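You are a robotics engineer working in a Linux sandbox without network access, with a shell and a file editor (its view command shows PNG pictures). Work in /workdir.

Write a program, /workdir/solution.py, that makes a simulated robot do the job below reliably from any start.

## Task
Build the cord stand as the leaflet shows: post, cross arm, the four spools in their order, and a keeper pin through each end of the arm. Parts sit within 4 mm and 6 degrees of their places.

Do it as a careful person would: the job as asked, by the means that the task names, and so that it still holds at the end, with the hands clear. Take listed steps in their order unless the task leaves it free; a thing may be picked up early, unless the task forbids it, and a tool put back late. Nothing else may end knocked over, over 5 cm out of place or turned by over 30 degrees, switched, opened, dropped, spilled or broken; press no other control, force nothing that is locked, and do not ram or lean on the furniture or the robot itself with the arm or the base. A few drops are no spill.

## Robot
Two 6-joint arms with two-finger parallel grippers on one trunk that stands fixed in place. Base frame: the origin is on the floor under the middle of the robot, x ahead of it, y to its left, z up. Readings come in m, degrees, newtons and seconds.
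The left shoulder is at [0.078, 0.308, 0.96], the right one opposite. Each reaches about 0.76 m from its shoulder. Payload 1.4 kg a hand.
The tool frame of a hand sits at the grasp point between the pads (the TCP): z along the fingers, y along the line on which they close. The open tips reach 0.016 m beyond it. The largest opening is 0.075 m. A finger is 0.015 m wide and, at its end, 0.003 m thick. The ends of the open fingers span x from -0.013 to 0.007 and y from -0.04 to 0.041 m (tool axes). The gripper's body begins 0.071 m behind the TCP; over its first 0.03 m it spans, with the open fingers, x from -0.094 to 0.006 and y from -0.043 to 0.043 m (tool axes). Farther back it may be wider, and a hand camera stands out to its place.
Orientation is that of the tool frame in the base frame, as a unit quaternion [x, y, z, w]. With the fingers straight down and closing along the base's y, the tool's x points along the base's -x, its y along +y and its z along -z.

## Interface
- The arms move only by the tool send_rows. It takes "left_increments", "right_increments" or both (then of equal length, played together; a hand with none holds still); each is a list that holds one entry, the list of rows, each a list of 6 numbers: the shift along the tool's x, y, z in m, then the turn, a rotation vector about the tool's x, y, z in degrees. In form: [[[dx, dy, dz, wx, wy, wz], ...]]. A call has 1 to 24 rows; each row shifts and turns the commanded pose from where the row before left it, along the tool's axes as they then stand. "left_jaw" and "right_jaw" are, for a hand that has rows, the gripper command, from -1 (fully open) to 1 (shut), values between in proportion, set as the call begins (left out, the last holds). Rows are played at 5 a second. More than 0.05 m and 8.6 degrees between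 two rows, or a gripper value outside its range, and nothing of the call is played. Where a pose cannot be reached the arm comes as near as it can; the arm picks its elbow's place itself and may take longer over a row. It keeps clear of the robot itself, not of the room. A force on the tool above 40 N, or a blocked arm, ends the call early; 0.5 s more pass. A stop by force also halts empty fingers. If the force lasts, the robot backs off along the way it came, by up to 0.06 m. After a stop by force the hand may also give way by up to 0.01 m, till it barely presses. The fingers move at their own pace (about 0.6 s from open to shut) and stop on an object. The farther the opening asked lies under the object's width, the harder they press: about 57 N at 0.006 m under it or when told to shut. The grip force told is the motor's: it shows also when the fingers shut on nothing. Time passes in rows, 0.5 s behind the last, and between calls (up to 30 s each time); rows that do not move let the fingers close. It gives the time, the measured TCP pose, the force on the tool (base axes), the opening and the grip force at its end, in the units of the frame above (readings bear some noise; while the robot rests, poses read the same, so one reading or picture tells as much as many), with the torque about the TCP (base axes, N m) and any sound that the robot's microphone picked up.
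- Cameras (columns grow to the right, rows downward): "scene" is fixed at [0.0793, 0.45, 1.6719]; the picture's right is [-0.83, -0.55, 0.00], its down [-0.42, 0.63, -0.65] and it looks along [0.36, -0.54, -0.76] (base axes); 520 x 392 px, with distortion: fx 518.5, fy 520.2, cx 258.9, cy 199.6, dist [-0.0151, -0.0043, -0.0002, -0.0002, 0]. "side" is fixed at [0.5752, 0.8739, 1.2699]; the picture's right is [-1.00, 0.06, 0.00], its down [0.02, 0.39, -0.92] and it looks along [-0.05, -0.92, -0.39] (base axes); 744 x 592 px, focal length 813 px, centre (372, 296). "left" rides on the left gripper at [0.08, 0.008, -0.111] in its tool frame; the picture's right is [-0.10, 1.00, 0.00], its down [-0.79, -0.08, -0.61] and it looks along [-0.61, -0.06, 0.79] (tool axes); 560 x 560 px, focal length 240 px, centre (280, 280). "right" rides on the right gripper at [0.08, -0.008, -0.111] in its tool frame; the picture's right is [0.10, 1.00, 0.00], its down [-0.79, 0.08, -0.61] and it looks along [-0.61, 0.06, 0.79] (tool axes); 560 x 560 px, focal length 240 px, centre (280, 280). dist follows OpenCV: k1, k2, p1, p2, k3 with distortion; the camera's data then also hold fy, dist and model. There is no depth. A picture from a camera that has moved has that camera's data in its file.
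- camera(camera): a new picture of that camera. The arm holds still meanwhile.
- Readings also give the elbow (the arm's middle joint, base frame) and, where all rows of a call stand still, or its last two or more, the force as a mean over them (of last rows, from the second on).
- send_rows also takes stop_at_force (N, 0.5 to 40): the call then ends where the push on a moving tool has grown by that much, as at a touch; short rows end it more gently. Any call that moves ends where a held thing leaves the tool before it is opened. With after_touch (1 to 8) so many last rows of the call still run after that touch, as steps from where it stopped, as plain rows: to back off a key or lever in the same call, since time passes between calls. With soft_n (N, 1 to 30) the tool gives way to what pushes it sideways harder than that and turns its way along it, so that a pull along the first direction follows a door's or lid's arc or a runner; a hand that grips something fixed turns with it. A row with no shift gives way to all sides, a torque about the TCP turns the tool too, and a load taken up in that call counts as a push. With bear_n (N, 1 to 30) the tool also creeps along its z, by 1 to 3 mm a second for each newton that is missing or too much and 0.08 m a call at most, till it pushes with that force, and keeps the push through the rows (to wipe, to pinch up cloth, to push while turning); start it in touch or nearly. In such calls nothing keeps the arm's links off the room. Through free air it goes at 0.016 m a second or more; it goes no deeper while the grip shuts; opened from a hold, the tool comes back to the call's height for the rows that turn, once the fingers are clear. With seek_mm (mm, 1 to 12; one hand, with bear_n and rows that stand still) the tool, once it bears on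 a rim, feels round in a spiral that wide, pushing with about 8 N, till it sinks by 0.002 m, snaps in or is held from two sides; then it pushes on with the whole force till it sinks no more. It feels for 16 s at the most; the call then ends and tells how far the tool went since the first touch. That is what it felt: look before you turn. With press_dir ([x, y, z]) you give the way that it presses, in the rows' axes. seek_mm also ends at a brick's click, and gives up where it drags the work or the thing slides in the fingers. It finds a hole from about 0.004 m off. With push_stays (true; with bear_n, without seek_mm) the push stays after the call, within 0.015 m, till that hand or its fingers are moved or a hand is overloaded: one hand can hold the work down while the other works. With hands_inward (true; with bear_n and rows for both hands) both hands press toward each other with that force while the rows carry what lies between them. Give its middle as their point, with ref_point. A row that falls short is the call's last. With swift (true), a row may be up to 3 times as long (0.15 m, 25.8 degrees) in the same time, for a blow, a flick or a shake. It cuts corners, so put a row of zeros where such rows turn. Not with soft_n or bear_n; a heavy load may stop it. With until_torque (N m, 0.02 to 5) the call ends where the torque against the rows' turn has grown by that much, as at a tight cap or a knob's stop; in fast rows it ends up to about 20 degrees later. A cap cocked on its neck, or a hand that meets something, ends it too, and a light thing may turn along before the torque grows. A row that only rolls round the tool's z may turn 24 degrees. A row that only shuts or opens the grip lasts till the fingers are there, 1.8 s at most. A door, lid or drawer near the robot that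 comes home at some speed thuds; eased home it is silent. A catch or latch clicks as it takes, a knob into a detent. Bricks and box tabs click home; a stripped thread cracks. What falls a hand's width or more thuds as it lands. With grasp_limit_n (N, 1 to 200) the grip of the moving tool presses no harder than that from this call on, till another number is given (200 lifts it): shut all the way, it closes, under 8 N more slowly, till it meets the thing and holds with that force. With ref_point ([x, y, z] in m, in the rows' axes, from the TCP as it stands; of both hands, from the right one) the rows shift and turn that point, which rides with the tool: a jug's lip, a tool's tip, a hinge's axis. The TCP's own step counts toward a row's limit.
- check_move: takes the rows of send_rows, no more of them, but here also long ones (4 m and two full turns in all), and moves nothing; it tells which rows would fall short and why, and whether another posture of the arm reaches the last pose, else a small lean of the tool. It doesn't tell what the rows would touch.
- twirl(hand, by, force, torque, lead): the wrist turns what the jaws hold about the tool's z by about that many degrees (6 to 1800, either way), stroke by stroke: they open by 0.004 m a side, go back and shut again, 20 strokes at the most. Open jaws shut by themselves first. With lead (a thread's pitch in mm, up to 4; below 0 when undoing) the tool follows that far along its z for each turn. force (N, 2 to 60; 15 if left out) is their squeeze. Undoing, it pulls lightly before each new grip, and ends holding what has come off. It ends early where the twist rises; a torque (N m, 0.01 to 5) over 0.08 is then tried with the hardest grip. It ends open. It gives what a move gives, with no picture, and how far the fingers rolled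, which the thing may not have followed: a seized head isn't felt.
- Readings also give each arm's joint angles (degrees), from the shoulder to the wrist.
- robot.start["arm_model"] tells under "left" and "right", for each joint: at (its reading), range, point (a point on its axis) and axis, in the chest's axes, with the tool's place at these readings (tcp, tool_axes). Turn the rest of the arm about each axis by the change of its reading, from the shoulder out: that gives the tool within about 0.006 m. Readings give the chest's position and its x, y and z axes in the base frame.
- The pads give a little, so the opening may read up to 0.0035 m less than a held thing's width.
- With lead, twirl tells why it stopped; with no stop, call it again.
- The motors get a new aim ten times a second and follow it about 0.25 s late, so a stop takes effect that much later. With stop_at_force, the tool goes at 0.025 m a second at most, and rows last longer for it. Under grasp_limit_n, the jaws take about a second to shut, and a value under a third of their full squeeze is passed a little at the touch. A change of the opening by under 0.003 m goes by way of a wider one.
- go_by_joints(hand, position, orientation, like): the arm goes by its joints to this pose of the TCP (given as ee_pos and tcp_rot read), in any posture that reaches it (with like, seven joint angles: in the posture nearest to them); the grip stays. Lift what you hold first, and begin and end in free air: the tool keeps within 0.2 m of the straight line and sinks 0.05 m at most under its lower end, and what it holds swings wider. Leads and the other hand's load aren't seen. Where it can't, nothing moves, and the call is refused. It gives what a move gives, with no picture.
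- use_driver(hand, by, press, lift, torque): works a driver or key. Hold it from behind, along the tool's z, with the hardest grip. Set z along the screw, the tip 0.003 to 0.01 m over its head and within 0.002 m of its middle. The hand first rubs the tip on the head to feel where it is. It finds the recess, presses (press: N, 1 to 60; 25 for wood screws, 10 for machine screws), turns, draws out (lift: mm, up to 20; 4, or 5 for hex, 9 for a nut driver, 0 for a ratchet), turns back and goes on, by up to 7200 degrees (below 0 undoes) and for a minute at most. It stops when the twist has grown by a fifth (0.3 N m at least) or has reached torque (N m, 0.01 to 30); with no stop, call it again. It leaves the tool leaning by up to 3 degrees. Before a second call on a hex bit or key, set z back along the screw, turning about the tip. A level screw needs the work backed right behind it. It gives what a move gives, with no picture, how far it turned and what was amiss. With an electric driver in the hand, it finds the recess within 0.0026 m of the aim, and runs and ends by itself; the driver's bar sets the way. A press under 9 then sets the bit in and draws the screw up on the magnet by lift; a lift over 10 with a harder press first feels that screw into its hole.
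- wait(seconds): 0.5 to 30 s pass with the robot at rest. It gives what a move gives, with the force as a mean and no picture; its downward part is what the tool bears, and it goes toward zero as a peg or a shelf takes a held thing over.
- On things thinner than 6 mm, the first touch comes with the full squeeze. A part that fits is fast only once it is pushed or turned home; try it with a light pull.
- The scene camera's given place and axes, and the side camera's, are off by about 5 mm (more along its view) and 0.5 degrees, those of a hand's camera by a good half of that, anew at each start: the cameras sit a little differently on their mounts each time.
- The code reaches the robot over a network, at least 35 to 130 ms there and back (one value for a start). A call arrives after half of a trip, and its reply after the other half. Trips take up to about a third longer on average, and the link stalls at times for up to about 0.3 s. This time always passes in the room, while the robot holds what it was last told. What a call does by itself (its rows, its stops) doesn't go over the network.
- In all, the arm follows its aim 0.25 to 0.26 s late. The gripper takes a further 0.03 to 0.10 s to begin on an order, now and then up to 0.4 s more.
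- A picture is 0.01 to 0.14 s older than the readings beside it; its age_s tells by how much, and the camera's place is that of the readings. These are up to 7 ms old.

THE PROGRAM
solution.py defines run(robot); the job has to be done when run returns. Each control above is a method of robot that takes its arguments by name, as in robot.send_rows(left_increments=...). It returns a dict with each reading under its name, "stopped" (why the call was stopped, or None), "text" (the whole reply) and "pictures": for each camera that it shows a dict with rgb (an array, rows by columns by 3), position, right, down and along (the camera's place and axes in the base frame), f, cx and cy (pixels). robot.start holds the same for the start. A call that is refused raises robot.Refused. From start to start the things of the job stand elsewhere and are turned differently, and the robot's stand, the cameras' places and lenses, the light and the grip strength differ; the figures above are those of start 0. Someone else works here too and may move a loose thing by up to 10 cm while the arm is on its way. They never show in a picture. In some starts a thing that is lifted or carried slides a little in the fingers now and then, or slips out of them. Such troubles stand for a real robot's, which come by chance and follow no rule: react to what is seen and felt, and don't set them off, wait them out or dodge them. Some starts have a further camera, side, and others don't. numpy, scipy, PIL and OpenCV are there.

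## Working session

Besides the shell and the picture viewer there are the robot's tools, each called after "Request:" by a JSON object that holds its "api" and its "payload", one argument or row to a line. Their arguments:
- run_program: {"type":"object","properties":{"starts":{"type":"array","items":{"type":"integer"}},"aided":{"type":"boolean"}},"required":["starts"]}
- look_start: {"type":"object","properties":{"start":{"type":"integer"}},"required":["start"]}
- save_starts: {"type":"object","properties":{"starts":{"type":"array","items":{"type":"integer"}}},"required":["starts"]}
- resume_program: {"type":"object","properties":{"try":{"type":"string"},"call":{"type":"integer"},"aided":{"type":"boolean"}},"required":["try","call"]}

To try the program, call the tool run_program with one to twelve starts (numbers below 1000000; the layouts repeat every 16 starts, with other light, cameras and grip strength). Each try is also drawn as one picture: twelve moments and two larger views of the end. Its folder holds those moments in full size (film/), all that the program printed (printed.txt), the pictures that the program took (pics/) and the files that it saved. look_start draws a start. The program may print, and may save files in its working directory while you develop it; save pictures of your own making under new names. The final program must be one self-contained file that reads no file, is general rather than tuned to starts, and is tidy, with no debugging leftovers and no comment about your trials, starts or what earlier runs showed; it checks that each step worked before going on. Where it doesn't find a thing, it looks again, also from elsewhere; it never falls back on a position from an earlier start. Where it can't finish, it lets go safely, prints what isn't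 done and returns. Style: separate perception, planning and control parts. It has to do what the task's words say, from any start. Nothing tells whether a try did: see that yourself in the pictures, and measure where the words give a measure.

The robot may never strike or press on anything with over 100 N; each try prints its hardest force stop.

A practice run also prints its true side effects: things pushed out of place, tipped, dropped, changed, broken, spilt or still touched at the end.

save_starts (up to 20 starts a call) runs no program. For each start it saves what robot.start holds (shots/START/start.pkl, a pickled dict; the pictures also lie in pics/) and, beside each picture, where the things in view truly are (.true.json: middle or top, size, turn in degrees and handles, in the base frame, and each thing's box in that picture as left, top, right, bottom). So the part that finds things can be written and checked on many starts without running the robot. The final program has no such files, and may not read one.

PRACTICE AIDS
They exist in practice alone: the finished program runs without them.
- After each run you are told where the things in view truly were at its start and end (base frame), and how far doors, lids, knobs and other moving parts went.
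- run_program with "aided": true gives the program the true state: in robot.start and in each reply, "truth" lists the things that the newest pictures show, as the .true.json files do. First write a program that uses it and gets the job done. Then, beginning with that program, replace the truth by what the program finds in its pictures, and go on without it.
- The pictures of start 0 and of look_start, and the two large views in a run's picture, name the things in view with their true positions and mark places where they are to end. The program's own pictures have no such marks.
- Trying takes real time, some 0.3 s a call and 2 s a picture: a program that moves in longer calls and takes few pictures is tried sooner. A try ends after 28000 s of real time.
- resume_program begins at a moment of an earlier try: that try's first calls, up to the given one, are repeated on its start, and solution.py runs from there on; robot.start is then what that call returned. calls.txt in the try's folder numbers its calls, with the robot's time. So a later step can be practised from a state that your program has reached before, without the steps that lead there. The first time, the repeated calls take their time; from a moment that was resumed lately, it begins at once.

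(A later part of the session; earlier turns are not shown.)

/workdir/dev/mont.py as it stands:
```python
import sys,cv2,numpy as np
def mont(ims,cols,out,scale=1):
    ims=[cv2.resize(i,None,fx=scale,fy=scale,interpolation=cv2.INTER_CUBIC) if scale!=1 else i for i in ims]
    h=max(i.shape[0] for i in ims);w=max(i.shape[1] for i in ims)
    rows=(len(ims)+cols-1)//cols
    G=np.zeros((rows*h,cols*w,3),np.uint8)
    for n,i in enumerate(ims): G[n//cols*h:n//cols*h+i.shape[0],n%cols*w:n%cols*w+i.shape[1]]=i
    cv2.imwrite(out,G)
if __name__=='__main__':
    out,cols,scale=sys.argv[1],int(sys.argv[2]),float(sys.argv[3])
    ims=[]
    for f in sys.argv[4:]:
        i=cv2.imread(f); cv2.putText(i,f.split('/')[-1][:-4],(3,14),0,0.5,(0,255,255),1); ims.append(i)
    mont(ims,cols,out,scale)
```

```bash
cd /workdir; cat src/f_eyes.py
```

```text
# ----------------------------------------------------------------------------
# Looking: the board, the hands' true places, and the parts
# ----------------------------------------------------------------------------

def lookup(image, pixels, outside):
    """Nearest-pixel values of an image."""
    index = np.round(np.clip(pixels, -2, 9999)).astype(int)
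    within = (index >= 0).all(-1) & (index < image.shape[1::-1]).all(-1)
    return np.where(within, image[index[..., 1] * within, index[..., 0] * within], outside)


def wide(image):
    """Only those bright areas of a map that are wider than any part, or that run off its rim."""
    padded = np.pad(image, 20, constant_values=1)
    return cv2.morphologyEx(padded, cv2.MORPH_OPEN, np.ones((21, 21)))[20:-20, 20:-20]


class Evidence:
    """How much better each pixel of a view suits a part than what is known to be there."""

    def __init__(self, view, things):
        self.view = view
        self.depth, stuff = view.expect(things)
        self.usual = np.zeros(stuff.shape, np.float32)
        for known in np.unique(stuff):
            self.usual[stuff == known] = colour_odds(view.tones[stuff == known], known)
        self.plain = cv2.morphologyEx(stuff.astype(np.uint8), cv2.MORPH_GRADIENT, np.ones((3, 3))) == 0
        self.floor = (stuff != TABLE) | (self.usual > np.maximum(colour_odds(view.tones, STEEL), 0))
        self._gains = {}

    def gain(self, stuff):
        if stuff not in self._gains:
            odds = colour_odds(self.view.tones, stuff) - self.usual
            self._gains[stuff] = (np.tanh(odds / 3) * self.plain).astype(np.float32)
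        return self._gains[stuff]

    def visible(self, points):
        """Pixels of world points, their distances, and which of them nothing known hides."""
        pixels, depth = self.view.project(points)
        distance = norm(points - self.view.eye.world()[:3, 3])
        return pixels, distance, (depth > 0.03) & (lookup(self.depth, pixels, 0) > distance - 4 * MM)

    def vote(self, shape, T):
        """For each pose of a shape: the gain over its visible skin, and that skin's size in pixels."""
        points = apply(T, shape.skin)
        pixels, distance, seen = self.visible(points)
        normals = shape.skin_normals @ np.swapaxes(T[..., :3, :3], -1, -2)
        facing = ((self.view.eye.world()[:3, 3] - points) * normals).sum(-1) / distance
        area = seen * np.maximum(facing, 0) * shape.skin_area * (self.view.f / distance) ** 2
        gains = np.zeros(area.shape)
        for stuff in np.unique(shape.skin_stuff):
            some = shape.skin_stuff == stuff
            gains[..., some] = lookup(self.gain(stuff), pixels[..., some, :], 0)
        return (gains * area).sum(-1), area.sum(-1)


class Finder:
    """Searches a set of views for parts whose place is not known."""

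    def __init__(self, world, views, *doubted):
        self.world, self.views = world, views
        self.evidence = [Evidence(view, world.things(*doubted)) for view in views]
        self.off_table = wide(1 - self._from_above(0, lambda e: e.floor)[0]) > 0.55

    def leaflet(self):
        """A solid that covers the leaflet: the wide thing behind the board, leaning away."""
        cells = self.world.cells[::2, ::2]
        behind = self.off_table & (cells[..., 0] > BOARD_HALF[0] * MM) & (np.abs(cells[..., 1]) < 0.42)
        _, labels, stats, _ = cv2.connectedComponentsWithStats(behind.astype(np.uint8))
        if len(stats) < 2 or stats[1:, cv2.CC_STAT_AREA].max() < 100:
            return None
        patch = cells[labels == 1 + stats[1:, cv2.CC_STAT_AREA].argmax()]
        base = at_height(cv2.convexHull(patch.astype(np.float32))[:, 0], -BOARD_THICK * MM)
        shape = Shape(10)
        shape.solids.append(Solid(np.vstack([base, base + (0.2, 0, 0), base + (0.12, 0, 0.24)]), ANY))
        return Node(np.eye(4), self.world.board, shape.done())

    def _from_above(self, height, image_of):
        """An image of every view, laid on the map at a height and averaged; and the number of views."""
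        world = self.world
        level = np.minimum(world.heights, 0)[::2, ::2, None] + height
        points = apply(world.board.T, np.dstack([world.cells[::2, ::2], level]))
        total, count = np.zeros(level.shape[:2], np.float32), np.zeros(level.shape[:2], np.float32)
        for evidence in self.evidence:
            pixels, distance, seen = evidence.visible(points)
            weight = seen * np.minimum(evidence.view.f / distance / 600, 1)
            total += weight * lookup(image_of(evidence), pixels, 0)
            count += weight
        return total / (count + 0.2), points

    def _candidates(self, rest, near):
        """Places and headings (x, y, yaw) at which the map shows the patch of a part lying so."""
        cell = 2 * self.world.CELL
        gain, points = self._from_above(rest.height, lambda e: np.max([e.gain(s) for s in rest.stuffs], 0))
        gain = np.where(self.off_table, -0.5, gain - 2 * wide(np.maximum(cv2.dilate(gain, np.ones((3, 3))), 0)))
        reach = int(rest.length / cell / 2) + 2
        offsets = np.dstack(np.mgrid[-reach:reach + 1, -reach:reach + 1]) * cell
        yaws = np.arange(0, 180, 3 if rest.length > 2 * rest.width else 180) * DEG
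        responses = []
        for yaw in yaws:
            along = np.abs(offsets @ spin(2, yaw)[:2, :2])
            kernel = np.clip((np.array([rest.length, rest.width]) / 2 - along) / cell + 0.5, 0, 1).prod(2)
            responses.append(cv2.filter2D(gain.astype(np.float32), -1, kernel / kernel.sum()))
        best, heading = np.max(responses, 0), yaws[np.argmax(responses, 0)]
        if near is not None:
            best[norm(points[..., :2] - near[0][:2]) > near[1]] = -1
        found = []
        while len(found) < 3 and best.max() > 0.08:
            at = np.unravel_index(best.argmax(), best.shape)
            found.append((*points[at][:2], heading[at] + np.arctan2(*self.world.board.T[1::-1, 0])))
            best[norm(points[..., :2] - points[at][:2]) < max(0.02, rest.length / 3)] = -1
        return found

    def merit(self, shape, T):
        """The mean gain over the shape's skin; a pose that shows little of it counts for less."""
        votes = [evidence.vote(shape, T) for evidence in self.evidence]
        return sum(gain / np.sqrt(area + 20) for gain, area in votes)

    def _settle(self, part, rest, x, y, yaw):
        """The resting pose near a candidate that best explains the colours."""
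        def poses(v):
            R = spin(2, v[:, 2]) @ spin(1, v[:, 3]) @ spin(0, v[:, 4])
            return self.world.set_down(pose(R, at_height(v[:, :2], 0)) @ rest.T, part.shape)

        def score(v):
            return self.merit(part.shape, poses(v)) - 0.15 * ((v[:, 3:] / rest.sway) ** 2).sum(1)

        long = rest.length > 2 * rest.width
        yaws = yaw + np.arange(0, 360, 180 if long else 15) * DEG
        first = np.array([(x, y, a, 0, 0) for a in yaws])
        sigmas = np.r_[5 * MM, 5 * MM, (2 if long else 20) * DEG, rest.sway]
        best, merit = climb(score, first[score(first).argmax()], np.diag(sigmas ** 2), 5, 80)
        return merit, poses(best[None])[0]

    def _best_pose(self, part, near):
        """The pose of a part that suits the views best, with its covariance; or None."""
        world = self.world
        guesses = [self._settle(part, rest, *at) for rest in part.kind.rests for at in self._candidates(rest, near)]
        guesses = [T for _, T in sorted(guesses, key=lambda guess: -guess[0])[:4]]
        guesses += world.sockets(part) if near is None else [part.T]
        others, results = world.things(part), []
        for T in guesses:
            trial = Node(T, None, part.shape, loose_doubt(part.kind, T, 2.5, 5))
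            sets, (cov,) = fit(self.views, [trial], others + [trial], [trial], 4)
            share, length = support(sets, trial)
            gain, area = np.sum([evidence.vote(part.shape, trial.T) for evidence in self.evidence], 0)
            room = min(thing.shape.distance(apply(inv(thing.world()) @ trial.T, part.shape.probes)).min()
                       for thing in others if thing is not world.board)
            if share > 0.58 and length > 40 and gain > 0.1 * area and room > -4 * MM:
                results.append((share + 0.5 * gain / area, trial.T, cov))
        return max(results, key=lambda result: result[0])[1:] if results else None

    def find(self, part, near=None):
        """Look for one part, anywhere or within near = (point, radius). True if it was found."""
        best = self._best_pose(part, near)
        if best is not None:
            (part.T, part.cov), part.parent, part.state, part.seat = best, None, "loose", None
            self.evidence = [Evidence(view, self.world.things()) for view in self.views]
        return best is not None

    def foot(self):
        """Where on the board the foot stands, if it is not where it was."""
        foot = self.world.foot

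        def poses(v):
            return foot.T @ pose(spin(2, v[:, 2]), at_height(v[:, :2], 0))

        cov = np.diag(np.array([0.05, 0.05, 12 * DEG]) ** 2)
        best, _ = climb(lambda v: self.merit(foot.shape, foot.parent.T @ poses(v)), np.zeros(3), cov, 8, 150)
        return poses(best[None])[0]


FITS = 0.5


def in_axes_of(T, cov):
    """A covariance given in the outer frame's axes, as seen in the axes of T."""
    R = block_diag(T[:3, :3], T[:3, :3])
    return R.T @ cov @ R


def about_centre(kind, cov):
    """A part's covariance from that of its middle; a round part's spin is not estimated."""
    if kind.round:
        cov = cov.copy()
        cov[5, :], cov[:, 5], cov[5, 5] = 0, 0, (0.05 * DEG) ** 2
    to_centre = adjoint(pose(p=kind.shape.centre))
    return to_centre @ cov @ to_centre.T


def loose_doubt(kind, T, mm, degrees):
    """Covariance for a part that lies at about T: its height is known better than its place."""
    return about_centre(kind, in_axes_of(T, spread(mm, mm, mm / 2.5, degrees / 1.5, degrees / 1.5, degrees)))


def grip_doubt(kind, T, mm, degrees):
    """Covariance for a part at about T in the tool frame: it slides and turns between the pads."""
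    to_part = adjoint(inv(T))
    cov = to_part @ spread(mm, mm / 5, mm, degrees / 4, degrees, degrees / 4) @ to_part.T
    return about_centre(kind, cov) if kind.round else cov


def refit(views, part, scene, mean, doubts, restarts):
    """Measure a part that is expected at mean, doubting that more and more until it fits every view.

    Returns the share of its outline that shows, or None if too little of it is in view.
    The part is left as it was unless the share is at least FITS.
    """
    last, cov = part.T, part.cov
    near = about_centre(part.kind, spread(0.8, 0.8, 0.8, 1.5, 1.5, 1.5))
    others = np.random.default_rng(4).multivariate_normal(np.zeros(6), doubts[1], restarts, method="eigh")
    trials = [(doubts[0], (last, near))] + [(doubt, None) for doubt in doubts[1:]]
    trials += [(doubts[-1], (nudge(mean, x * (1 + 2 * k / restarts)), near)) for k, x in enumerate(others)]
    results = []
    for doubt, head_start in trials:
        part.T, part.cov = mean, doubt
        sets, (after,) = fit(views, [part], scene, [part], 4, head_start)
        share, length = support(sets, part)
        x = gap(mean, part.T)
        price = 0.05 * bool(results) + 0.02 * np.sqrt(x @ np.linalg.solve(doubts[1], x))
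        results.append((share - price - (length < 40), share, length, part.T, after))
        if all(found >= 0.72 * total - 4 for found, total in map(Edges.tally, sets)):
            break
    _, share, length, T, after = max(results, key=lambda result: result[0])
    part.T, part.cov = (T, after) if share >= FITS and length >= 40 else (last, cov)
    return share if length >= (40 if share >= FITS else 70) else None


class Eyes:
    """Takes pictures and keeps the world and the bodies true to them."""

    def __init__(self, robot, world, bodies):
        self.robot, self.world, self.bodies = robot, world, bodies
        self.fixed = {}
        for name in ("scene", "side"):
            picture = robot.start["pictures"].get(name)
            if picture is not None:
                axes = np.column_stack([picture["right"], picture["down"], picture["along"]])
                self.fixed[name] = Node(pose(Rotation.from_matrix(axes).as_matrix(), picture["position"]),
                                        cov=spread(8, 8, 14, 0.7, 0.7, 0.7))

    def _take(self, name):
        picture = self.robot.camera(camera=name)["pictures"][name]
        own = self.bodies.get(name)
        pieces = [piece for body in self.bodies.values() if body is not own for piece in body.pieces()]
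        if own is None:
            return View(picture, self.fixed[name], pieces)
        return View(picture, own.eye, pieces + own.fingers + [own.palm])

    def _blueness(self, view):
        """+1 where a view shows the board, -1 where it doesn't, 0 where the robot is in the way."""
        free = cv2.erode((view.expect([])[1] == ANY).astype(np.uint8), np.ones((9, 9)))
        blue = np.tanh(6 * (view.tones[..., 2] - view.tones[..., 1] - 0.18))
        return cv2.GaussianBlur(blue * free, (0, 0), 2)

    def _board_pattern(self):
        """Points on and around the board, in its frame, with +1 for those that are blue."""
        world = self.world
        points = np.dstack([world.cells, world.heights])[::5, ::5].reshape(-1, 3)
        signs = np.where(world.stuffs[::5, ::5].ravel() == BOARD, 1.0, -1.0)
        near = (np.abs(points[:, :2]) < (np.array(BOARD_HALF) + 45) * MM).all(1)
        return points[near], signs[near]

    def find_board(self, with_hands):
        """Place the board, and with it the world. Returns the fixed cameras' views, or None."""
        views = [self._take(name) for name in list(self.fixed) + list(self.bodies) * with_hands]
        maps = [self._blueness(view) for view in views]
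        points, signs = self._board_pattern()

        def poses(v):
            return pose(spin(2, v[:, 3]), v[:, :3])

        def score(v):
            placed = apply(poses(v), points)
            agree = sum(lookup(image, view.project(placed)[0], 0) @ signs for view, image in zip(views, maps))
            return agree - 8 * ((v[:, 2] - 0.75) / 0.015) ** 2

        cov = np.diag(np.array([0.08, 0.12, 0.01, 6 * DEG]) ** 2)
        best, agreement = climb(score, np.array([0.47, 0, 0.75, 0]), cov, 9)
        if agreement < 0.25 * len(points):
            return None
        self.world.board.T = poses(best[None])[0]
        return [view for view in views[:len(self.fixed)] if self._register(view, view.eye, True) is not None]

    def _align(self, view, node):
        """Bring a camera whose place is known only roughly near enough for the edges to be found."""
        points, signs = self._board_pattern()
        points = apply(self.world.board.T, points)
        first, eye_in_node = node.T, inv(node.world()) @ view.eye.world()
        depth = view.project(points)[1]
        weights = signs * np.clip(view.f / np.maximum(depth, 0.1) / 600, 0, 1.5) * (depth > 0.05)
        image, precision = self._blueness(view), np.linalg.inv(node.cov)

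        def score(x):
            local = apply(inv(nudge(first, x) @ eye_in_node), points)
            pixels = view.centre + view.f * local[..., :2] / np.maximum(local[..., 2:], 1e-3)
            return lookup(image, pixels, 0) @ weights - 2 * ((x @ precision) * x).sum(1)

        return nudge(first, climb(score, np.zeros(6), 1.5 * node.cov, 8)[0])

    def _register(self, view, node, rough):
        """Fit a camera's node to the board and the foot. Returns its covariance then, or None."""
        world = self.world
        landmarks = [world.board, world.foot]
        first, cov, foot, tones = node.T, node.cov, world.foot.T, view.tones
        for attempt in range(int(rough), 3):
            node.cov = cov * (1, 1, 9)[attempt]
            view.tones = tones.copy()
            node.T = guess = self._align(view, node) if attempt else first
            view.balance(view.expect(world.things())[1])
            node.T = first
            sets, (after, foot_after) = fit([view], landmarks, world.things(), [node, world.foot], 5,
                                            (guess, spread(5, 5, 5, 1, 1, 1)) if attempt else None)
            share, length = support(sets, *landmarks)
            board_share, board_length = support(sets, world.board)
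            if share > 0.6 or (board_share > 0.75 and board_length > 300) or (length < 100 and not attempt):
                world.foot.cov = foot_after + spread(0.1, 0.1, 0.001, 0.001, 0.001, 0.05)
                self._follow_foot(view, *support(sets, world.foot))
                information = np.linalg.inv(after) - np.linalg.inv(node.cov) + np.linalg.inv(cov)
                node.cov = after + spread(0.1, 0.1, 0.1, 0.01, 0.01, 0.01)
                return np.linalg.inv(information)
            node.T, node.cov, world.foot.T = first, cov, foot
        return None

    def _follow_foot(self, view, share, length):
        """If the foot doesn't show where it stood, look for where it has gone."""
        world, foot = self.world, self.world.foot
        if share > 0.55 or length < 200:
            return
        last, cov = foot.T, foot.cov
        for search in (False, True):
            foot.T = last
            foot.T = Finder(world, [view], foot).foot() if search else last
            foot.cov = spread(5, 5, 0.05, 0.02, 0.02, 3)
            sets, (after,) = fit([view], [foot], world.things(), [foot], 6)
            note("FOOT", share, length, support(sets, foot), gap(last, foot.T) / POSE_UNITS)
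            if support(sets, foot)[0] > max(0.7, share + 0.2):
                foot.cov = after + spread(1, 1, 0.001, 0.001, 0.001, 0.5)
                world.chart()
                return
        foot.T, foot.cov = last, cov

    def _fit_mount(self, view, body):
        """The fingers' outline tells how the camera sits on the hand."""
        sets, (cov,) = fit([view], body.fingers, [], [body.eye], 4)
        if support(sets, *body.fingers)[0] > 0.75:
            body.mount, body.mount_cov = body.eye.T, cov + spread(0.2, 0.2, 0.2, 0.02, 0.02, 0.02)
            body.mount_pictures += 1
        body.eye.T = body.mount

    def look(self, name):
        """A new picture with its camera placed by what it shows, or None if it can't be placed."""
        view = self._take(name)
        body = self.bodies.get(name)
        if body is None:
            return None if self._register(view, view.eye, False) is None else view
        if body.mount_pictures < 3 and body.held is None and body.opening > 0.07:
            self._fit_mount(view, body)
        tool, predicted, before = body.tool, body.tool.T, body.tool.cov
        after = self._register(view, tool, np.trace(before[3:, 3:]) > (1.2 * DEG) ** 2)
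        if after is None:
            return None
        body.model.absorb(body.H, before, after, gap(predicted, tool.T))
        body.q = body.model.ik(tool.T)
        return view

    def measure(self, views, part):
        """Measure a part whose pose is about known. Returns the share of it that shows, or None."""
        kind, T, scene = part.kind, part.T, self.world.things()
        if part.state == "built":
            doubts = [about_centre(kind, wider * part.seat.play) for wider in (1, 1, 12)]
            return refit(views, part, scene, part.seat.T, doubts, 4)
        if part.state == "held":
            doubts = [part.cov + grip_doubt(kind, T, *by) for by in ((0.3, 0.7), (2.5, 5), (6, 12))]
            return refit(views, part, scene, T, doubts, 10)
        doubts = [part.cov + loose_doubt(kind, T, *by) for by in ((0.8, 1.5), (3, 6), (7, 12))]
        return refit(views, part, scene, T, doubts, 0)

    def review(self, view):
        """Measure the loose parts that show well in a view; those that have gone are lost."""
        for part in self.world.with_state("loose"):
            pixels, depth = view.project(apply(part.T, part.shape.corners))
            if 0.03 < depth.min() < 0.42 and view.inside(pixels).mean() > 0.6:
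                share = self.measure([view], part)
                if share is not None and share < 0.72:
                    found = Finder(self.world, [view], part).find(part, (part.centre(), 0.04))
                    part.state = "loose" if found or share >= FITS else "lost"

    def find_in_seat(self, views, part):
        """Look for a part all along its way into its seat. True if it is there."""
        seat, results = part.seat, []
        doubt = about_centre(part.kind, seat.play + spread(0.5, 0.5, 2.5, 1, 1, 1))
        for out in np.arange(0, seat.depth - 3 * MM, 6 * MM):
            trial = Node(seat.T @ shift(z=out), seat.base, part.shape, doubt)
            sets, (cov,) = fit(views, [trial], self.world.things(part) + [trial], [trial], 4)
            share, length = support(sets, trial)
            results.append((share * (length > 30), trial.T, cov))
            if results[-1][0] > 0.85:
                break
        share, T, cov = max(results, key=lambda result: result[0])
        note("   in seat", share, len(results), gap(seat.T, T) / POSE_UNITS)
        if share > 0.55:
            part.T, part.cov, part.parent, part.state = T, cov, seat.base, "built"
        return share > 0.55
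```

```bash
cd /workdir; cat src/d_fit.py; cat dev/ov.py
```

```text
# ----------------------------------------------------------------------------
# Fitting shapes to pictures
# ----------------------------------------------------------------------------

class Node:
    """A rigid frame placed relative to a parent, with the covariance of that placement."""

    def __init__(self, T, parent=None, shape=None, cov=None):
        self.T, self.parent, self.shape, self.cov = T, parent, shape, cov

    def world(self):
        return self.T if self.parent is None else self.parent.world() @ self.T

    def chain(self):
        return [self] + ([] if self.parent is None else self.parent.chain())

    def hang_on(self, parent):
        """Change the parent and stay in place."""
        T = self.world()
        self.parent, self.T = parent, T if parent is None else inv(parent.world()) @ T


def cast(things, origin, rays):
    """Distance, material and index of the thing that each unit ray meets first."""
    depth = np.full(len(rays), np.inf)
    stuff = np.full(len(rays), ANY)
    owner = np.full(len(rays), -1)
    for index, thing in enumerate(things):
        T = thing.world()
        eye = apply(inv(T), origin)
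        to = apply(T, thing.shape.centre) - origin
        near = np.flatnonzero(to @ to - (rays @ to) ** 2 < thing.shape.radius ** 2)
        local = rays[near] @ T[:3, :3]
        for solid in thing.shape.solids if len(near) else ():
            to = solid.centre - eye
            some = np.flatnonzero(to @ to - (local @ to) ** 2 < solid.radius ** 2)
            if len(some):
                t = solid.entry(eye, local[some])
                nearer = t < depth[near[some]]
                hit = near[some[nearer]]
                depth[hit], stuff[hit], owner[hit] = t[nearer], solid.stuff, index
    return depth, stuff, owner


def sample(image, pixels):
    """Bilinear samples of an image at a 2-d array of pixels."""
    pixels = pixels.astype(np.float32)
    return cv2.remap(image, pixels[..., 0], pixels[..., 1], cv2.INTER_LINEAR, borderMode=cv2.BORDER_REPLICATE)


class View:
    """A picture, the node that carries its camera, and the robot's pieces as they then stood."""

    COARSE = 3

    def __init__(self, picture, eye, robot):
        self.eye, self.robot = eye, robot
        self.f = picture["f"]
        self.centre = np.array([picture["cx"], picture["cy"]]) - 0.5
        rgb = picture["rgb"].astype(np.float32)
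        if "dist" in picture:
            lens = np.array([[self.f, 0, self.centre[0]], [0, picture["fy"], self.centre[1]], [0, 0, 1]])
            square = lens.copy()
            square[1, 1] = self.f
            maps = cv2.initUndistortRectifyMap(lens, np.array(picture["dist"], float), None, square,
                                               rgb.shape[1::-1], cv2.CV_32FC1)
            rgb = cv2.remap(rgb, *maps, cv2.INTER_LINEAR, borderMode=cv2.BORDER_REPLICATE)
        self.rgb = rgb
        self.size = np.array(rgb.shape[1::-1])
        log = np.log(cv2.GaussianBlur(rgb, (0, 0), 0.6) + 10)
        self.tones = np.dstack([log.mean(2), log[..., 0] - log[..., 1], log[..., 2] - log[..., 1]])

    def project(self, points):
        """Pixels and depths of world points."""
        T = self.eye.world()
        local = (points - T[:3, 3]) @ T[:3, :3]
        return self.centre + self.f * local[..., :2] / np.maximum(local[..., 2:], 1e-3), local[..., 2]

    def rays(self, pixels):
        """The camera's place and the unit rays through pixels, in the world."""
        T = self.eye.world()
        flat = (pixels - self.centre) / self.f
        return T[:3, 3], unit(np.concatenate([flat, np.ones_like(flat[..., :1])], -1) @ T[:3, :3].T)

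    def inside(self, pixels, border=3):
        return ((pixels >= border) & (pixels <= self.size - 1 - border)).all(-1)

    def expect(self, things):
        """Per pixel: how far off the nearest of these things and of the robot is, and its material."""
        step = self.COARSE
        grid = np.dstack(np.meshgrid(*[np.arange(step // 2, n + step, step) for n in self.size]))
        depth, stuff, _ = cast(things + self.robot, *self.rays(grid.reshape(-1, 2)))
        return [a.reshape(grid.shape[:2]).repeat(step, 0).repeat(step, 1)[:self.size[1], :self.size[0]]
                for a in (depth, stuff)]

    def balance(self, stuff):
        """Take the light's colour and strength out, by where the table and the board are expected."""
        casts, counts = [], []
        for known in (TABLE, BOARD):
            tones = self.tones[::4, ::4][stuff[::4, ::4] == known]
            own, other = (norm((tones - usual_tone(k))[:, 1:]) for k in (known, TABLE + BOARD - known))
            tones = tones[(own < other) & (own < 0.33)]
            if len(tones) > 30:
                casts.append(np.median(tones, 0) - usual_tone(known))
                counts.append(min(len(tones), 600))
        if casts:
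            self.tones -= np.average(casts, 0, counts).astype(np.float32)


class Edges:
    """The edge samples of one thing that a view should show, and where it does show them."""

    def __init__(self, view, thing, scene):
        self.view, self.thing = view, thing
        shape, T = thing.shape, thing.world()
        origin = view.eye.world()[:3, 3]
        sight = unit(apply(inv(T), origin) - shape.points)
        facing1, facing2 = (sight * shape.face1).sum(1), (sight * shape.face2).sum(1)
        keep = ((facing1 > 0) != (facing2 > 0)) | (shape.sharp & (facing1 > 0) & (facing2 > 0))
        keep &= ~shape.marked | (facing1 > 0.25)
        index = np.flatnonzero(keep)
        pixels, depth = view.project(apply(T, shape.points[index]))
        seen = view.inside(pixels) & (depth > 0.03)
        index, pixels = index[seen], pixels[seen]
        points = shape.points[index]
        along = view.project(apply(T, points + 1e-4 * shape.tangents[index]))[0] - pixels
        outward = view.project(apply(T, points + 1e-4 * shape.out[index]))[0] - pixels
        span = norm(along) * shape.lengths[index] / 1e-4
        normals = unit(along[:, ::-1] * [1, -1])
        normals *= np.where((normals * outward).sum(1) < 0, -1, 1)[:, None]
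        rays = view.rays(np.vstack([pixels, pixels - 1.2 * normals, pixels + 2.5 * normals]))[1]
        reach, stuff, owner = (a.reshape(3, -1) for a in cast(scene + view.robot, origin, rays))
        distance = norm(apply(T, points) - origin)
        own, marked = shape.stuff[index], shape.marked[index]
        good = (reach[0] > distance - 1.5 * MM) & (marked | (stuff[2] != own))
        good &= marked | (reach[2] > distance - 4 * MM) & (reach[1] > distance - 20 * MM)
        good &= ~marked | (owner[2] == owner[0]) | (reach[2] > distance)
        self.index, self.points, self.normals = index[good], points[good], normals[good]
        self.inner, self.outer = own[good], stuff[2][good]
        self.weights = np.minimum(span[good], 8) / 8
        self.found = pixels[good]
        self.trust = np.zeros(len(self.index))

    def residuals(self):
        pixels = self.view.project(apply(self.thing.world(), self.points))[0]
        return ((self.found - pixels) * self.normals).sum(1)

    def jacobian(self, free):
        """Motion of the samples across their edges, in pixels per nudge of each free node."""
        eye = self.view.eye.world()
        points = apply(self.thing.world(), self.points)
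        local = apply(inv(eye), points)
        z = local[:, 2:]
        pull = np.c_[self.normals, -(self.normals * local[:, :2]).sum(1, keepdims=True) / z]
        pull = (self.view.f / z * pull) @ eye[:3, :3].T
        J = np.zeros((len(points), 6 * len(free)))
        for i, node in enumerate(free):
            sign = (node in self.thing.chain()) - (node in self.view.eye.chain())
            if sign:
                T = node.world()
                J[:, 6 * i:6 * i + 3] = sign * pull @ T[:3, :3]
                J[:, 6 * i + 3:6 * i + 6] = sign * np.cross(points - T[:3, 3], pull) @ T[:3, :3]
        return J

    def search(self, sigmas):
        """Look across each edge, about as far as its place is uncertain, for the colour step."""
        if not len(self.points):
            return
        view, rows = self.view, np.arange(len(self.points))
        pixels = view.project(apply(self.thing.world(), self.points))[0]
        reach = int(np.clip(2.5 * np.percentile(sigmas, 90), 3, 24)) + 3
        steps = np.arange(-2 * reach, 2 * reach + 1) / 2
        lines = pixels[:, None] + steps[:, None] * self.normals[:, None]
        side = self.normals[:, None, ::-1] * [1, -1]
        colour = (sample(view.rgb, lines - side) + sample(view.rgb, lines) + sample(view.rgb, lines + side)) / 3
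        slope = np.zeros(colour.shape[:2])
        slope[:, 2:-2] = norm(colour[:, 4:] - colour[:, :-4] + colour[:, 3:-1] - colour[:, 1:-3])
        contrast = slope / (colour.mean(2) + 40)
        tones, match = sample(view.tones, lines), np.zeros_like(slope)
        for stuff in np.union1d(self.inner, self.outer):
            sign = (self.inner == stuff).astype(int) - (self.outer == stuff)
            some = np.flatnonzero(sign)
            match[some] += sign[some, None] * colour_odds(tones[some], stuff, shaded=True)
        dark = (self.inner == HOLE) | (self.inner == HAND)
        match[dark] = 8 * (tones[dark, :, :1].mean(1) - tones[dark, :, 0])
        match = np.tanh(match / 3)
        step = np.zeros_like(slope)
        step[:, 5:-5] = (match[:, :-10] + match[:, 2:-8] - match[:, 8:-2] - match[:, 10:]) / 4
        peak = np.zeros(slope.shape, bool)
        peak[:, 5:-5] = (slope[:, 5:-5] >= slope[:, 4:-6]) & (slope[:, 5:-5] > slope[:, 6:-4])
        plain = ((self.inner == STEEL) | (self.outer == STEEL))[:, None]
        merit = np.clip(np.where(plain, 0.4 + 0.6 * step, 0.05 + step), 0, 1) * np.clip(contrast / 0.3, 0, 1)
        score = peak * merit * np.exp(-0.5 * (steps / (1.0 + 1.5 * sigmas[:, None])) ** 2)
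        best = np.clip(score.argmax(1), 1, len(steps) - 2)
        before, at, after = slope[rows, best - 1], slope[rows, best], slope[rows, best + 1]
        offset = steps[best] + np.clip(0.25 * (after - before) / (2 * at - before - after + 1e-6), -0.25, 0.25)
        self.found = pixels + offset[:, None] * self.normals
        self.trust = np.where(score[rows, best] > 0.01, merit[rows, best], 0) * view.inside(self.found, 1)

    def tally(self):
        """The length of outline that was found in its place, and that which should have been."""
        found = (np.abs(self.residuals()) < 1.0) & (self.trust > 0.2)
        faint = np.isin(self.inner, (BLACK, HOLE)) & np.isin(self.outer, (ANY, BLACK, HAND, PLATE))
        faint |= (self.inner == STEEL) & np.isin(self.outer, (HAND, PLATE, BLACK, BLACK_CORD))
        return 8 * self.weights @ found, 8 * self.weights @ np.where(faint & ~found, 0.3, 1)


def support(sets, *things):
    """Share of the things' expected outline that was found in its place, and its length in pixels."""
    found, total = np.sum([(0, 1e-9)] + [edges.tally() for edges in sets if edges.thing in things], 0)
    return found / total, total


EDGE_NOISE = 0.6


def fit(views, things, scene, free, rounds=5, head_start=None):
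    """Move the free nodes until the things' outlines meet the views; the nodes' covariances are priors.

    head_start is a better guess for the first node, with its covariance. Returns the edges as
    last matched, and the covariance of each free node after the fit.
    """
    means = [node.T.copy() for node in free]
    prior = block_diag(*[np.linalg.inv(node.cov) for node in free])
    doubt = block_diag(*[node.cov for node in free])
    if head_start is not None:
        free[0].T = head_start[0]
        doubt[:6, :6] = np.linalg.inv(prior[:6, :6] + np.linalg.inv(head_start[1]))
    sets, information = [], prior
    for _ in range(rounds):
        sets = [Edges(view, thing, scene) for view in views for thing in things]
        J = np.vstack([edges.jacobian(free) for edges in sets])
        sigmas = np.sqrt(((J @ doubt) * J).sum(1))
        for edges, part in zip(sets, np.split(sigmas, np.cumsum([len(e.points) for e in sets])[:-1])):
            edges.search(part)
        weights = np.concatenate([edges.weights * edges.trust for edges in sets]) / EDGE_NOISE ** 2
        for scale in (1.0, 0.5, 0.25, 0.12):
            residuals = np.concatenate([edges.residuals() for edges in sets])
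            w = weights / (1 + (residuals / (0.5 + scale * sigmas)) ** 2) ** 2
            information = prior + J.T @ (J * w[:, None])
            back = np.concatenate([gap(node.T, mean) for node, mean in zip(free, means)])
            x = np.linalg.solve(information, J.T @ (w * residuals) + prior @ back)
            for node, part in zip(free, x.reshape(-1, 6)):
                node.T = nudge(node.T, part)
        doubt = 0.2 * doubt + np.linalg.inv(information)
    after = np.linalg.inv(information)
    return sets, [after[6 * i:6 * i + 6, 6 * i:6 * i + 6] for i in range(len(free))]


def climb(score, mean, cov, rounds=6, count=200):
    """Random search that narrows down on the best-scoring vector; returns it and its score."""
    random, best = np.random.default_rng(1), mean
    for _ in range(rounds):
        trials = np.vstack([best, random.multivariate_normal(mean, cov, count, method="eigh")])
        scores = score(trials)
        elite = trials[np.argsort(-scores)[:count // 10]]
        best, mean, cov = elite[0], elite.mean(0), 0.15 * cov + np.cov(elite.T)
    return best, scores.max()
"""ov.py RUN n[,x,y,r] ... -> v/ov.png : pictures with the last fitted edges"""
import sys,pickle,cv2,numpy as np,glob
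sys.path.insert(0,'/workdir/dev')
from mont import mont
def stream(run):
    f=open(glob.glob(f'/workdir/runs/{run}*')[0]+'/log.pkl','rb')
    while True:
        try: yield pickle.load(f)
        except Exception: return
def load(run):
    pics,ov,n={}, {},0
    for a,b,c in stream(run):
        if a=='camera': n+=1; pics[n]=c['pictures'][b['camera']]; pics[n]['name']=b['camera']
        elif a=='overlay': ov[b]=c
    return pics,ov
def draw(p,sets,scale,plain=False):
    im=cv2.resize(cv2.imdecode(p['rgb'],1)[...,::-1].copy(),None,fx=scale,fy=scale,interpolation=cv2.INTER_CUBIC)
    for P,F,Tr,R in ([] if plain else sets):
        for a,b,t,x in zip(P,F,Tr,R):
            a=np.int32(((np.clip(a,-999,2000)+.5)*scale-.5)*16); b=np.int32(((b+.5)*scale-.5)*16)
            col=(0,255,0) if t>.2 and abs(x)<1 else (0,0,255) if t>.2 else (255,0,255)
            if t>.2 and abs(x)>=1: cv2.line(im,a,b,col,1,cv2.LINE_AA,4)
            cv2.circle(im,a,12,col,-1,cv2.LINE_AA,4)
    return im
if __name__=='__main__':
    pics,ov=load(sys.argv[1]); ims=[]; args=[a for a in sys.argv[2:] if a[0]!='-']; size=560 if len(args)>2 else 760
    if len(args)>6: size=400
    for a in args:
        n,x,y,r=(list(map(int,a.split(',')))+[280,280,280])[:4]; s=size/(2*r)
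        im=draw(pics[n],ov.get(n,[]),s,'-p' in sys.argv); im=cv2.copyMakeBorder(im,900,900,900,900,0)
        im=im[900+int((y-r)*s):,900+int((x-r)*s):][:size,:size].copy(); cv2.putText(im,f"{n} {pics[n]['name']}",(4,16),0,.55,(0,255,255),1); ims.append(im)
    mont(ims,min(len(ims),2 if len(ims) in (2,4) else 3 if len(ims)<=6 else 4),'/workdir/v/ov.png')
```

```bash
cd /workdir; python dev/ov.py 011_start43 16 49 89 90 114 115; cp v/ov.png v/a.png; python dev/ov.py 011_start50 21 22 23 24 29 57; sed -n '/RESULT green/,/RESULT right/p' runs/011_start43/notes.txt | cut -c1-200
```

```text
[250  456s p86] RESULT green spool [ 1.7 -0.3  0.5 -0.4  0.1 -0. ]
[250  456s p86] fetch keeper pin right True 0.04 width 12.8 0.0 0.04
[256  480s p87]       measure keeper pin loose 0.94 131 [ 0.1  1.  -0.3  6.7 -1.3  0. ]
[258  483s p88] look right True 0.89 1109 [-0.2  0.2 -0.2 -0.1 -0.  -0.1]
[258  483s p88] TROUBLE the keeper pin lies otherwise than planned
[258  483s p88] fetch keeper pin right True 0.14 width 12.8 0.0 0.14
[261  495s p89] look right False 0.56 476 [0. 0. 0. 0. 0. 0.]
[262  495s p90] look right False 0.56 476 [0. 0. 0. 0. 0. 0.]
[262  495s p90] TROUBLE the right camera's picture could not be placed
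[262  495s p90] fetch keeper pin right True 0.14 width 12.8 0.0 0.14
[264  502s p91] look right True 0.77 503 [ 0.3 -0.  -0.   0.   0.1  0. ]
[266  505s p92] look right False 0.53 389 [0. 0. 0. 0. 0. 0.]
[267  505s p93] look right False 0.55 388 [0. 0. 0. 0. 0. 0.]
[267  505s p93] TROUBLE the right camera's picture could not be placed
[267  505s p93] fetch keeper pin right True 0.14 width 12.8 0.0 0.14
[269  512s p94] look right True 0.78 510 [ 0.5  0.4 -0.  -0.   0.1  0.1]
[272  516s p95] look right False 0.56 395 [0. 0. 0. 0. 0. 0.]
[273  516s p96] look right False 0.56 395 [0. 0. 0. 0. 0. 0.]
[273  516s p96] TROUBLE the right camera's picture could not be placed
[273  516s p96] fetch keeper pin right True 0.14 width 12.8 0.0 0.14
[275  524s p97] look right True 0.64 495 [ 0.3  0.5  0.  -0.1  0.   0. ]
[278  528s p98] look right False 0.55 396 [0. 0. 0. 0. 0. 0.]
[279  528s p99] look right False 0.54 395 [0. 0. 0. 0. 0. 0.]
[279  528s p99] TROUBLE the right camera's picture could not be placed
[279  528s p99] fetch keeper pin right True 0.14 width 12.8 0.0 0.14
[281  536s p100] look right True 0.61 489 [ 0.2  0.1 -0.   0.   0.   0. ]
[283  538s p101] look right False 0.54 389 [0. 0. 0. 0. 0. 0.]
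[284  538s p102] look right False 0.56 389 [0. 0. 0. 0. 0. 0.]
[284  538s p102] TROUBLE the right camera's picture could not be placed
[284  538s p102] fetch keeper pin right True 0.14 width 12.8 0.0 0.14
[286  545s p103] look right True 0.68 502 [ 0.4  0.3 -0.  -0.   0.1  0.1]
[289  550s p104] look right False 0.55 391 [0. 0. 0. 0. 0. 0.]
[290  550s p105] look right False 0.55 391 [0. 0. 0. 0. 0. 0.]
[290  550s p105] TROUBLE the right camera's picture could not be placed
[290  550s p105] fetch keeper pin right True 0.14 width 12.8 0.0 0.14
[292  557s p106] look right True 0.78 419 [ 0.1 -0.3 -0.1  0.1  0.   0. ]
[295  561s p107] look right True 0.6 354 [ 0.1  0.9  0.1 -0.1 -0.   0.1]
[299  568s p107]    jaws right 11.5
[300  571s p107] deliver keeper pin ('right', True, np.float64(0.0))
[301  575s p107]    watch cost 2.43
[303  584s p107] watcher True True
[304  584s p108] look right True 0.87 1194 [-0.1  0.9 -0.4 -0.1 -0.   0. ]
[305  584s p109] look left True 0.86 1734 [ 1.6 -1.9  0.6  0.2  0.2  0.1]
[305  584s p109]       measure cross arm built 0.9 351 [-5.2 -0.  -1.  -1.2 -0.2 -0.3]
[305  584s p109]       measure keeper pin held 0.57 271 [-1.4 -0.3 -0.1  0.   1.2  0. ]
[305  584s p109]    miss [ 0.4  1.6 49.9] [-1.2  1.7  0.6] True 0.57 base [ 0.1 -0.   0.  -0.1 -0.2 -0.4]
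[311  595s p109]       reach 6 calls, miss [ 1.6 -0.3  1.6] [-0.3  0.1  0.3]
[312  595s p110] look right True 0.88 1403 [ 0.  -0.3 -0.7  0.1 -0.  -0. ]
[313  595s p111] look left True 0.87 1719 [-0.2 -0.   0.2 -0.1 -0.   0. ]
[313  595s p111]       measure keeper pin held 0.69 265 [ 2.   0.  -0.7 -0.6 -0.   0. ]
[313  595s p111]    miss [ 0.5 -2.4 27.2] [ 0.7 -0.4 -0.9] True 0.69 base [ 0.1 -0.2  0.3 -0.1  0.  -0.5]
[315  598s p112] look right True 0.89 1399 [ 0.1  0.1 -0.1 -0.  -0.   0. ]
[316  598s p113] look left True 0.87 1712 [-0.2  0.  -0.  -0.  -0.   0. ]
[316  598s p113]    miss [ 0.9  0.3 25.2] [ 0.1 -0.4 -0.1] True 0.73 base [-0.  -0.2  0.4 -0.   0.  -0.5]
[317  600s p113] entered [ 0.4 15. ] [-0.8 -0.3  0.3]
[318  600s p114] look right True 0.87 1407 [ 0.1 -0.  -0.2 -0.  -0.   0. ]
[319  600s p115] look left True 0.87 1709 [-0.2 -0.  -0.1 -0.  -0.   0. ]
[319  600s p115]       measure cross arm built 0.89 340 [-1.3 -1.1  0.4 -0.3 -4.   0.7]
[319  600s p115]    miss [ 1.9  2.1 22.3] [1.  3.5 0.2] True 0.8 base [-0.  -1.4  0.8 -0.4 -4.   0.2]
[321  604s p115] TROUBLE the keeper pin has slid in the fingers
[322  606s p115]    jaws right 11.5
[322  606s p115] deliver keeper pin ('right', True, np.float64(0.0))
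[325  617s p115]    watch cost 2.12
[327  624s p115] watcher True True
[329  624s p117]       measure cross arm built 0.86 211 [ 1.6  1.  -0.7  0.4  3.9  0.1]
[329  624s p117]       measure keeper pin held 0.62 191 [-1.3 -0.5  1.2  0.1 -1.   0. ]
[329  624s p117]    miss [-4.1  1.  38.8] [-0.7 -5.1  0.8] True 0.62 base [ 0.3 -0.3  0.1 -0.  -0.1  0.3]
[334  630s p119]       measure keeper pin held 0.66 227 [ 0.2  0.  -0.2  0.5  0.4 -0. ]
[334  630s p119]    miss [ 0.2  0.1 26.3] [-0.4  0.3  0.3] True 0.66 base [ 0.3 -0.3  0.2 -0.  -0.1  0.3]
[335  633s p119] entered [ 1.2 11. ] [0.6 0.  0.2]
[337  633s p121]       measure keeper pin held 0.71 112 [-2.4  0.2 -0.8 -0.9  1.2  0. ]
[337  633s p121]    miss [-3.9 -0.1  9.8] [ 0.4  1.3 -0.7] True 0.71 base [ 0.3 -0.3  0.1 -0.   0.   0.1]
[339  638s p121] TROUBLE the keeper pin has slid in the fingers
[340  639s p121]    jaws right 11.5
[340  639s p121] deliver keeper pin None
[346  652s p122] look scene True 0.98 1023 [0. 0. 0. 0. 0. 0.]
[347  652s p123] look side True 0.95 771 [0. 0. 0. 0. 0. 0.]
[347  652s p123] find keeper pin  True [ -18.4 -221.6    6.1]
[347  652s p123] fetch keeper pin right True 0.1 width 12.8 0.0 0.1
[353  682s p124] look right True 0.86 863 [-0.6  0.1  0.2 -0.  -0.1  0.2]
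[355  684s p125] look right True 0.86 752 [-0.1  0.3 -0.1 -0.1 -0.1  0.1]
[358  690s p125]    jaws right 11.5
[359  692s p125] deliver keeper pin ('right', True, np.float64(0.0))
[361  701s p125]    watch cost 2.45
[363  710s p125] watcher True True
[365  710s p127]       measure keeper pin loose 0.9 125 [0.  1.2 3.8 0.1 0.5 0. ]
[365  710s p127]       measure keeper pin held 0.69 307 [ 0.   0.  -0.9  0.1  0.3  0. ]
[365  710s p127]    miss [ 0.4 -1.5 42.4] [-0.2  0.4  0.2] True 0.69 base [ 0.4  0.1  0.5 -0.2 -0.1  0.2]
[370  716s p129]    miss [ 0.4 -0.  26. ] [ 0.1 -0.3 -0.1] True 0.79 base [ 0.4  0.1  0.5 -0.1 -0.1  0.2]
[371  719s p129] entered [ 1.  14.4] [-0.5  1.1 -0.3]
[372  719s p130] look right True 0.89 1402 [ 0.2  0.1 -0.2 -0.  -0.   0.1]
[373  719s p131] look left True 0.87 1690 [-0.1  0.   0.1 -0.  -0.  -0. ]
[373  719s p131]    miss [ 0.5 -0.5 14.1] [ 0.3 -0.4 -0.5] True 0.81 base [ 0.4 -0.1  0.6 -0.1 -0.   0.1]
[374  721s p131] slid [ 0.3 14.3] [ 0.  -0.2  0.1]
[378  725s p133] look left True 0.88 1674 [-0.1 -0.1  0.   0.  -0.  -0. ]
[378  725s p133]    in seat 0.85 1 [ 0.3 -0.4  0.3  2.   0.2  0. ]
[378  725s p133] RESULT right keeper pin [ 0.3 -0.4  0.3  2.   0.2  0. ]
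```

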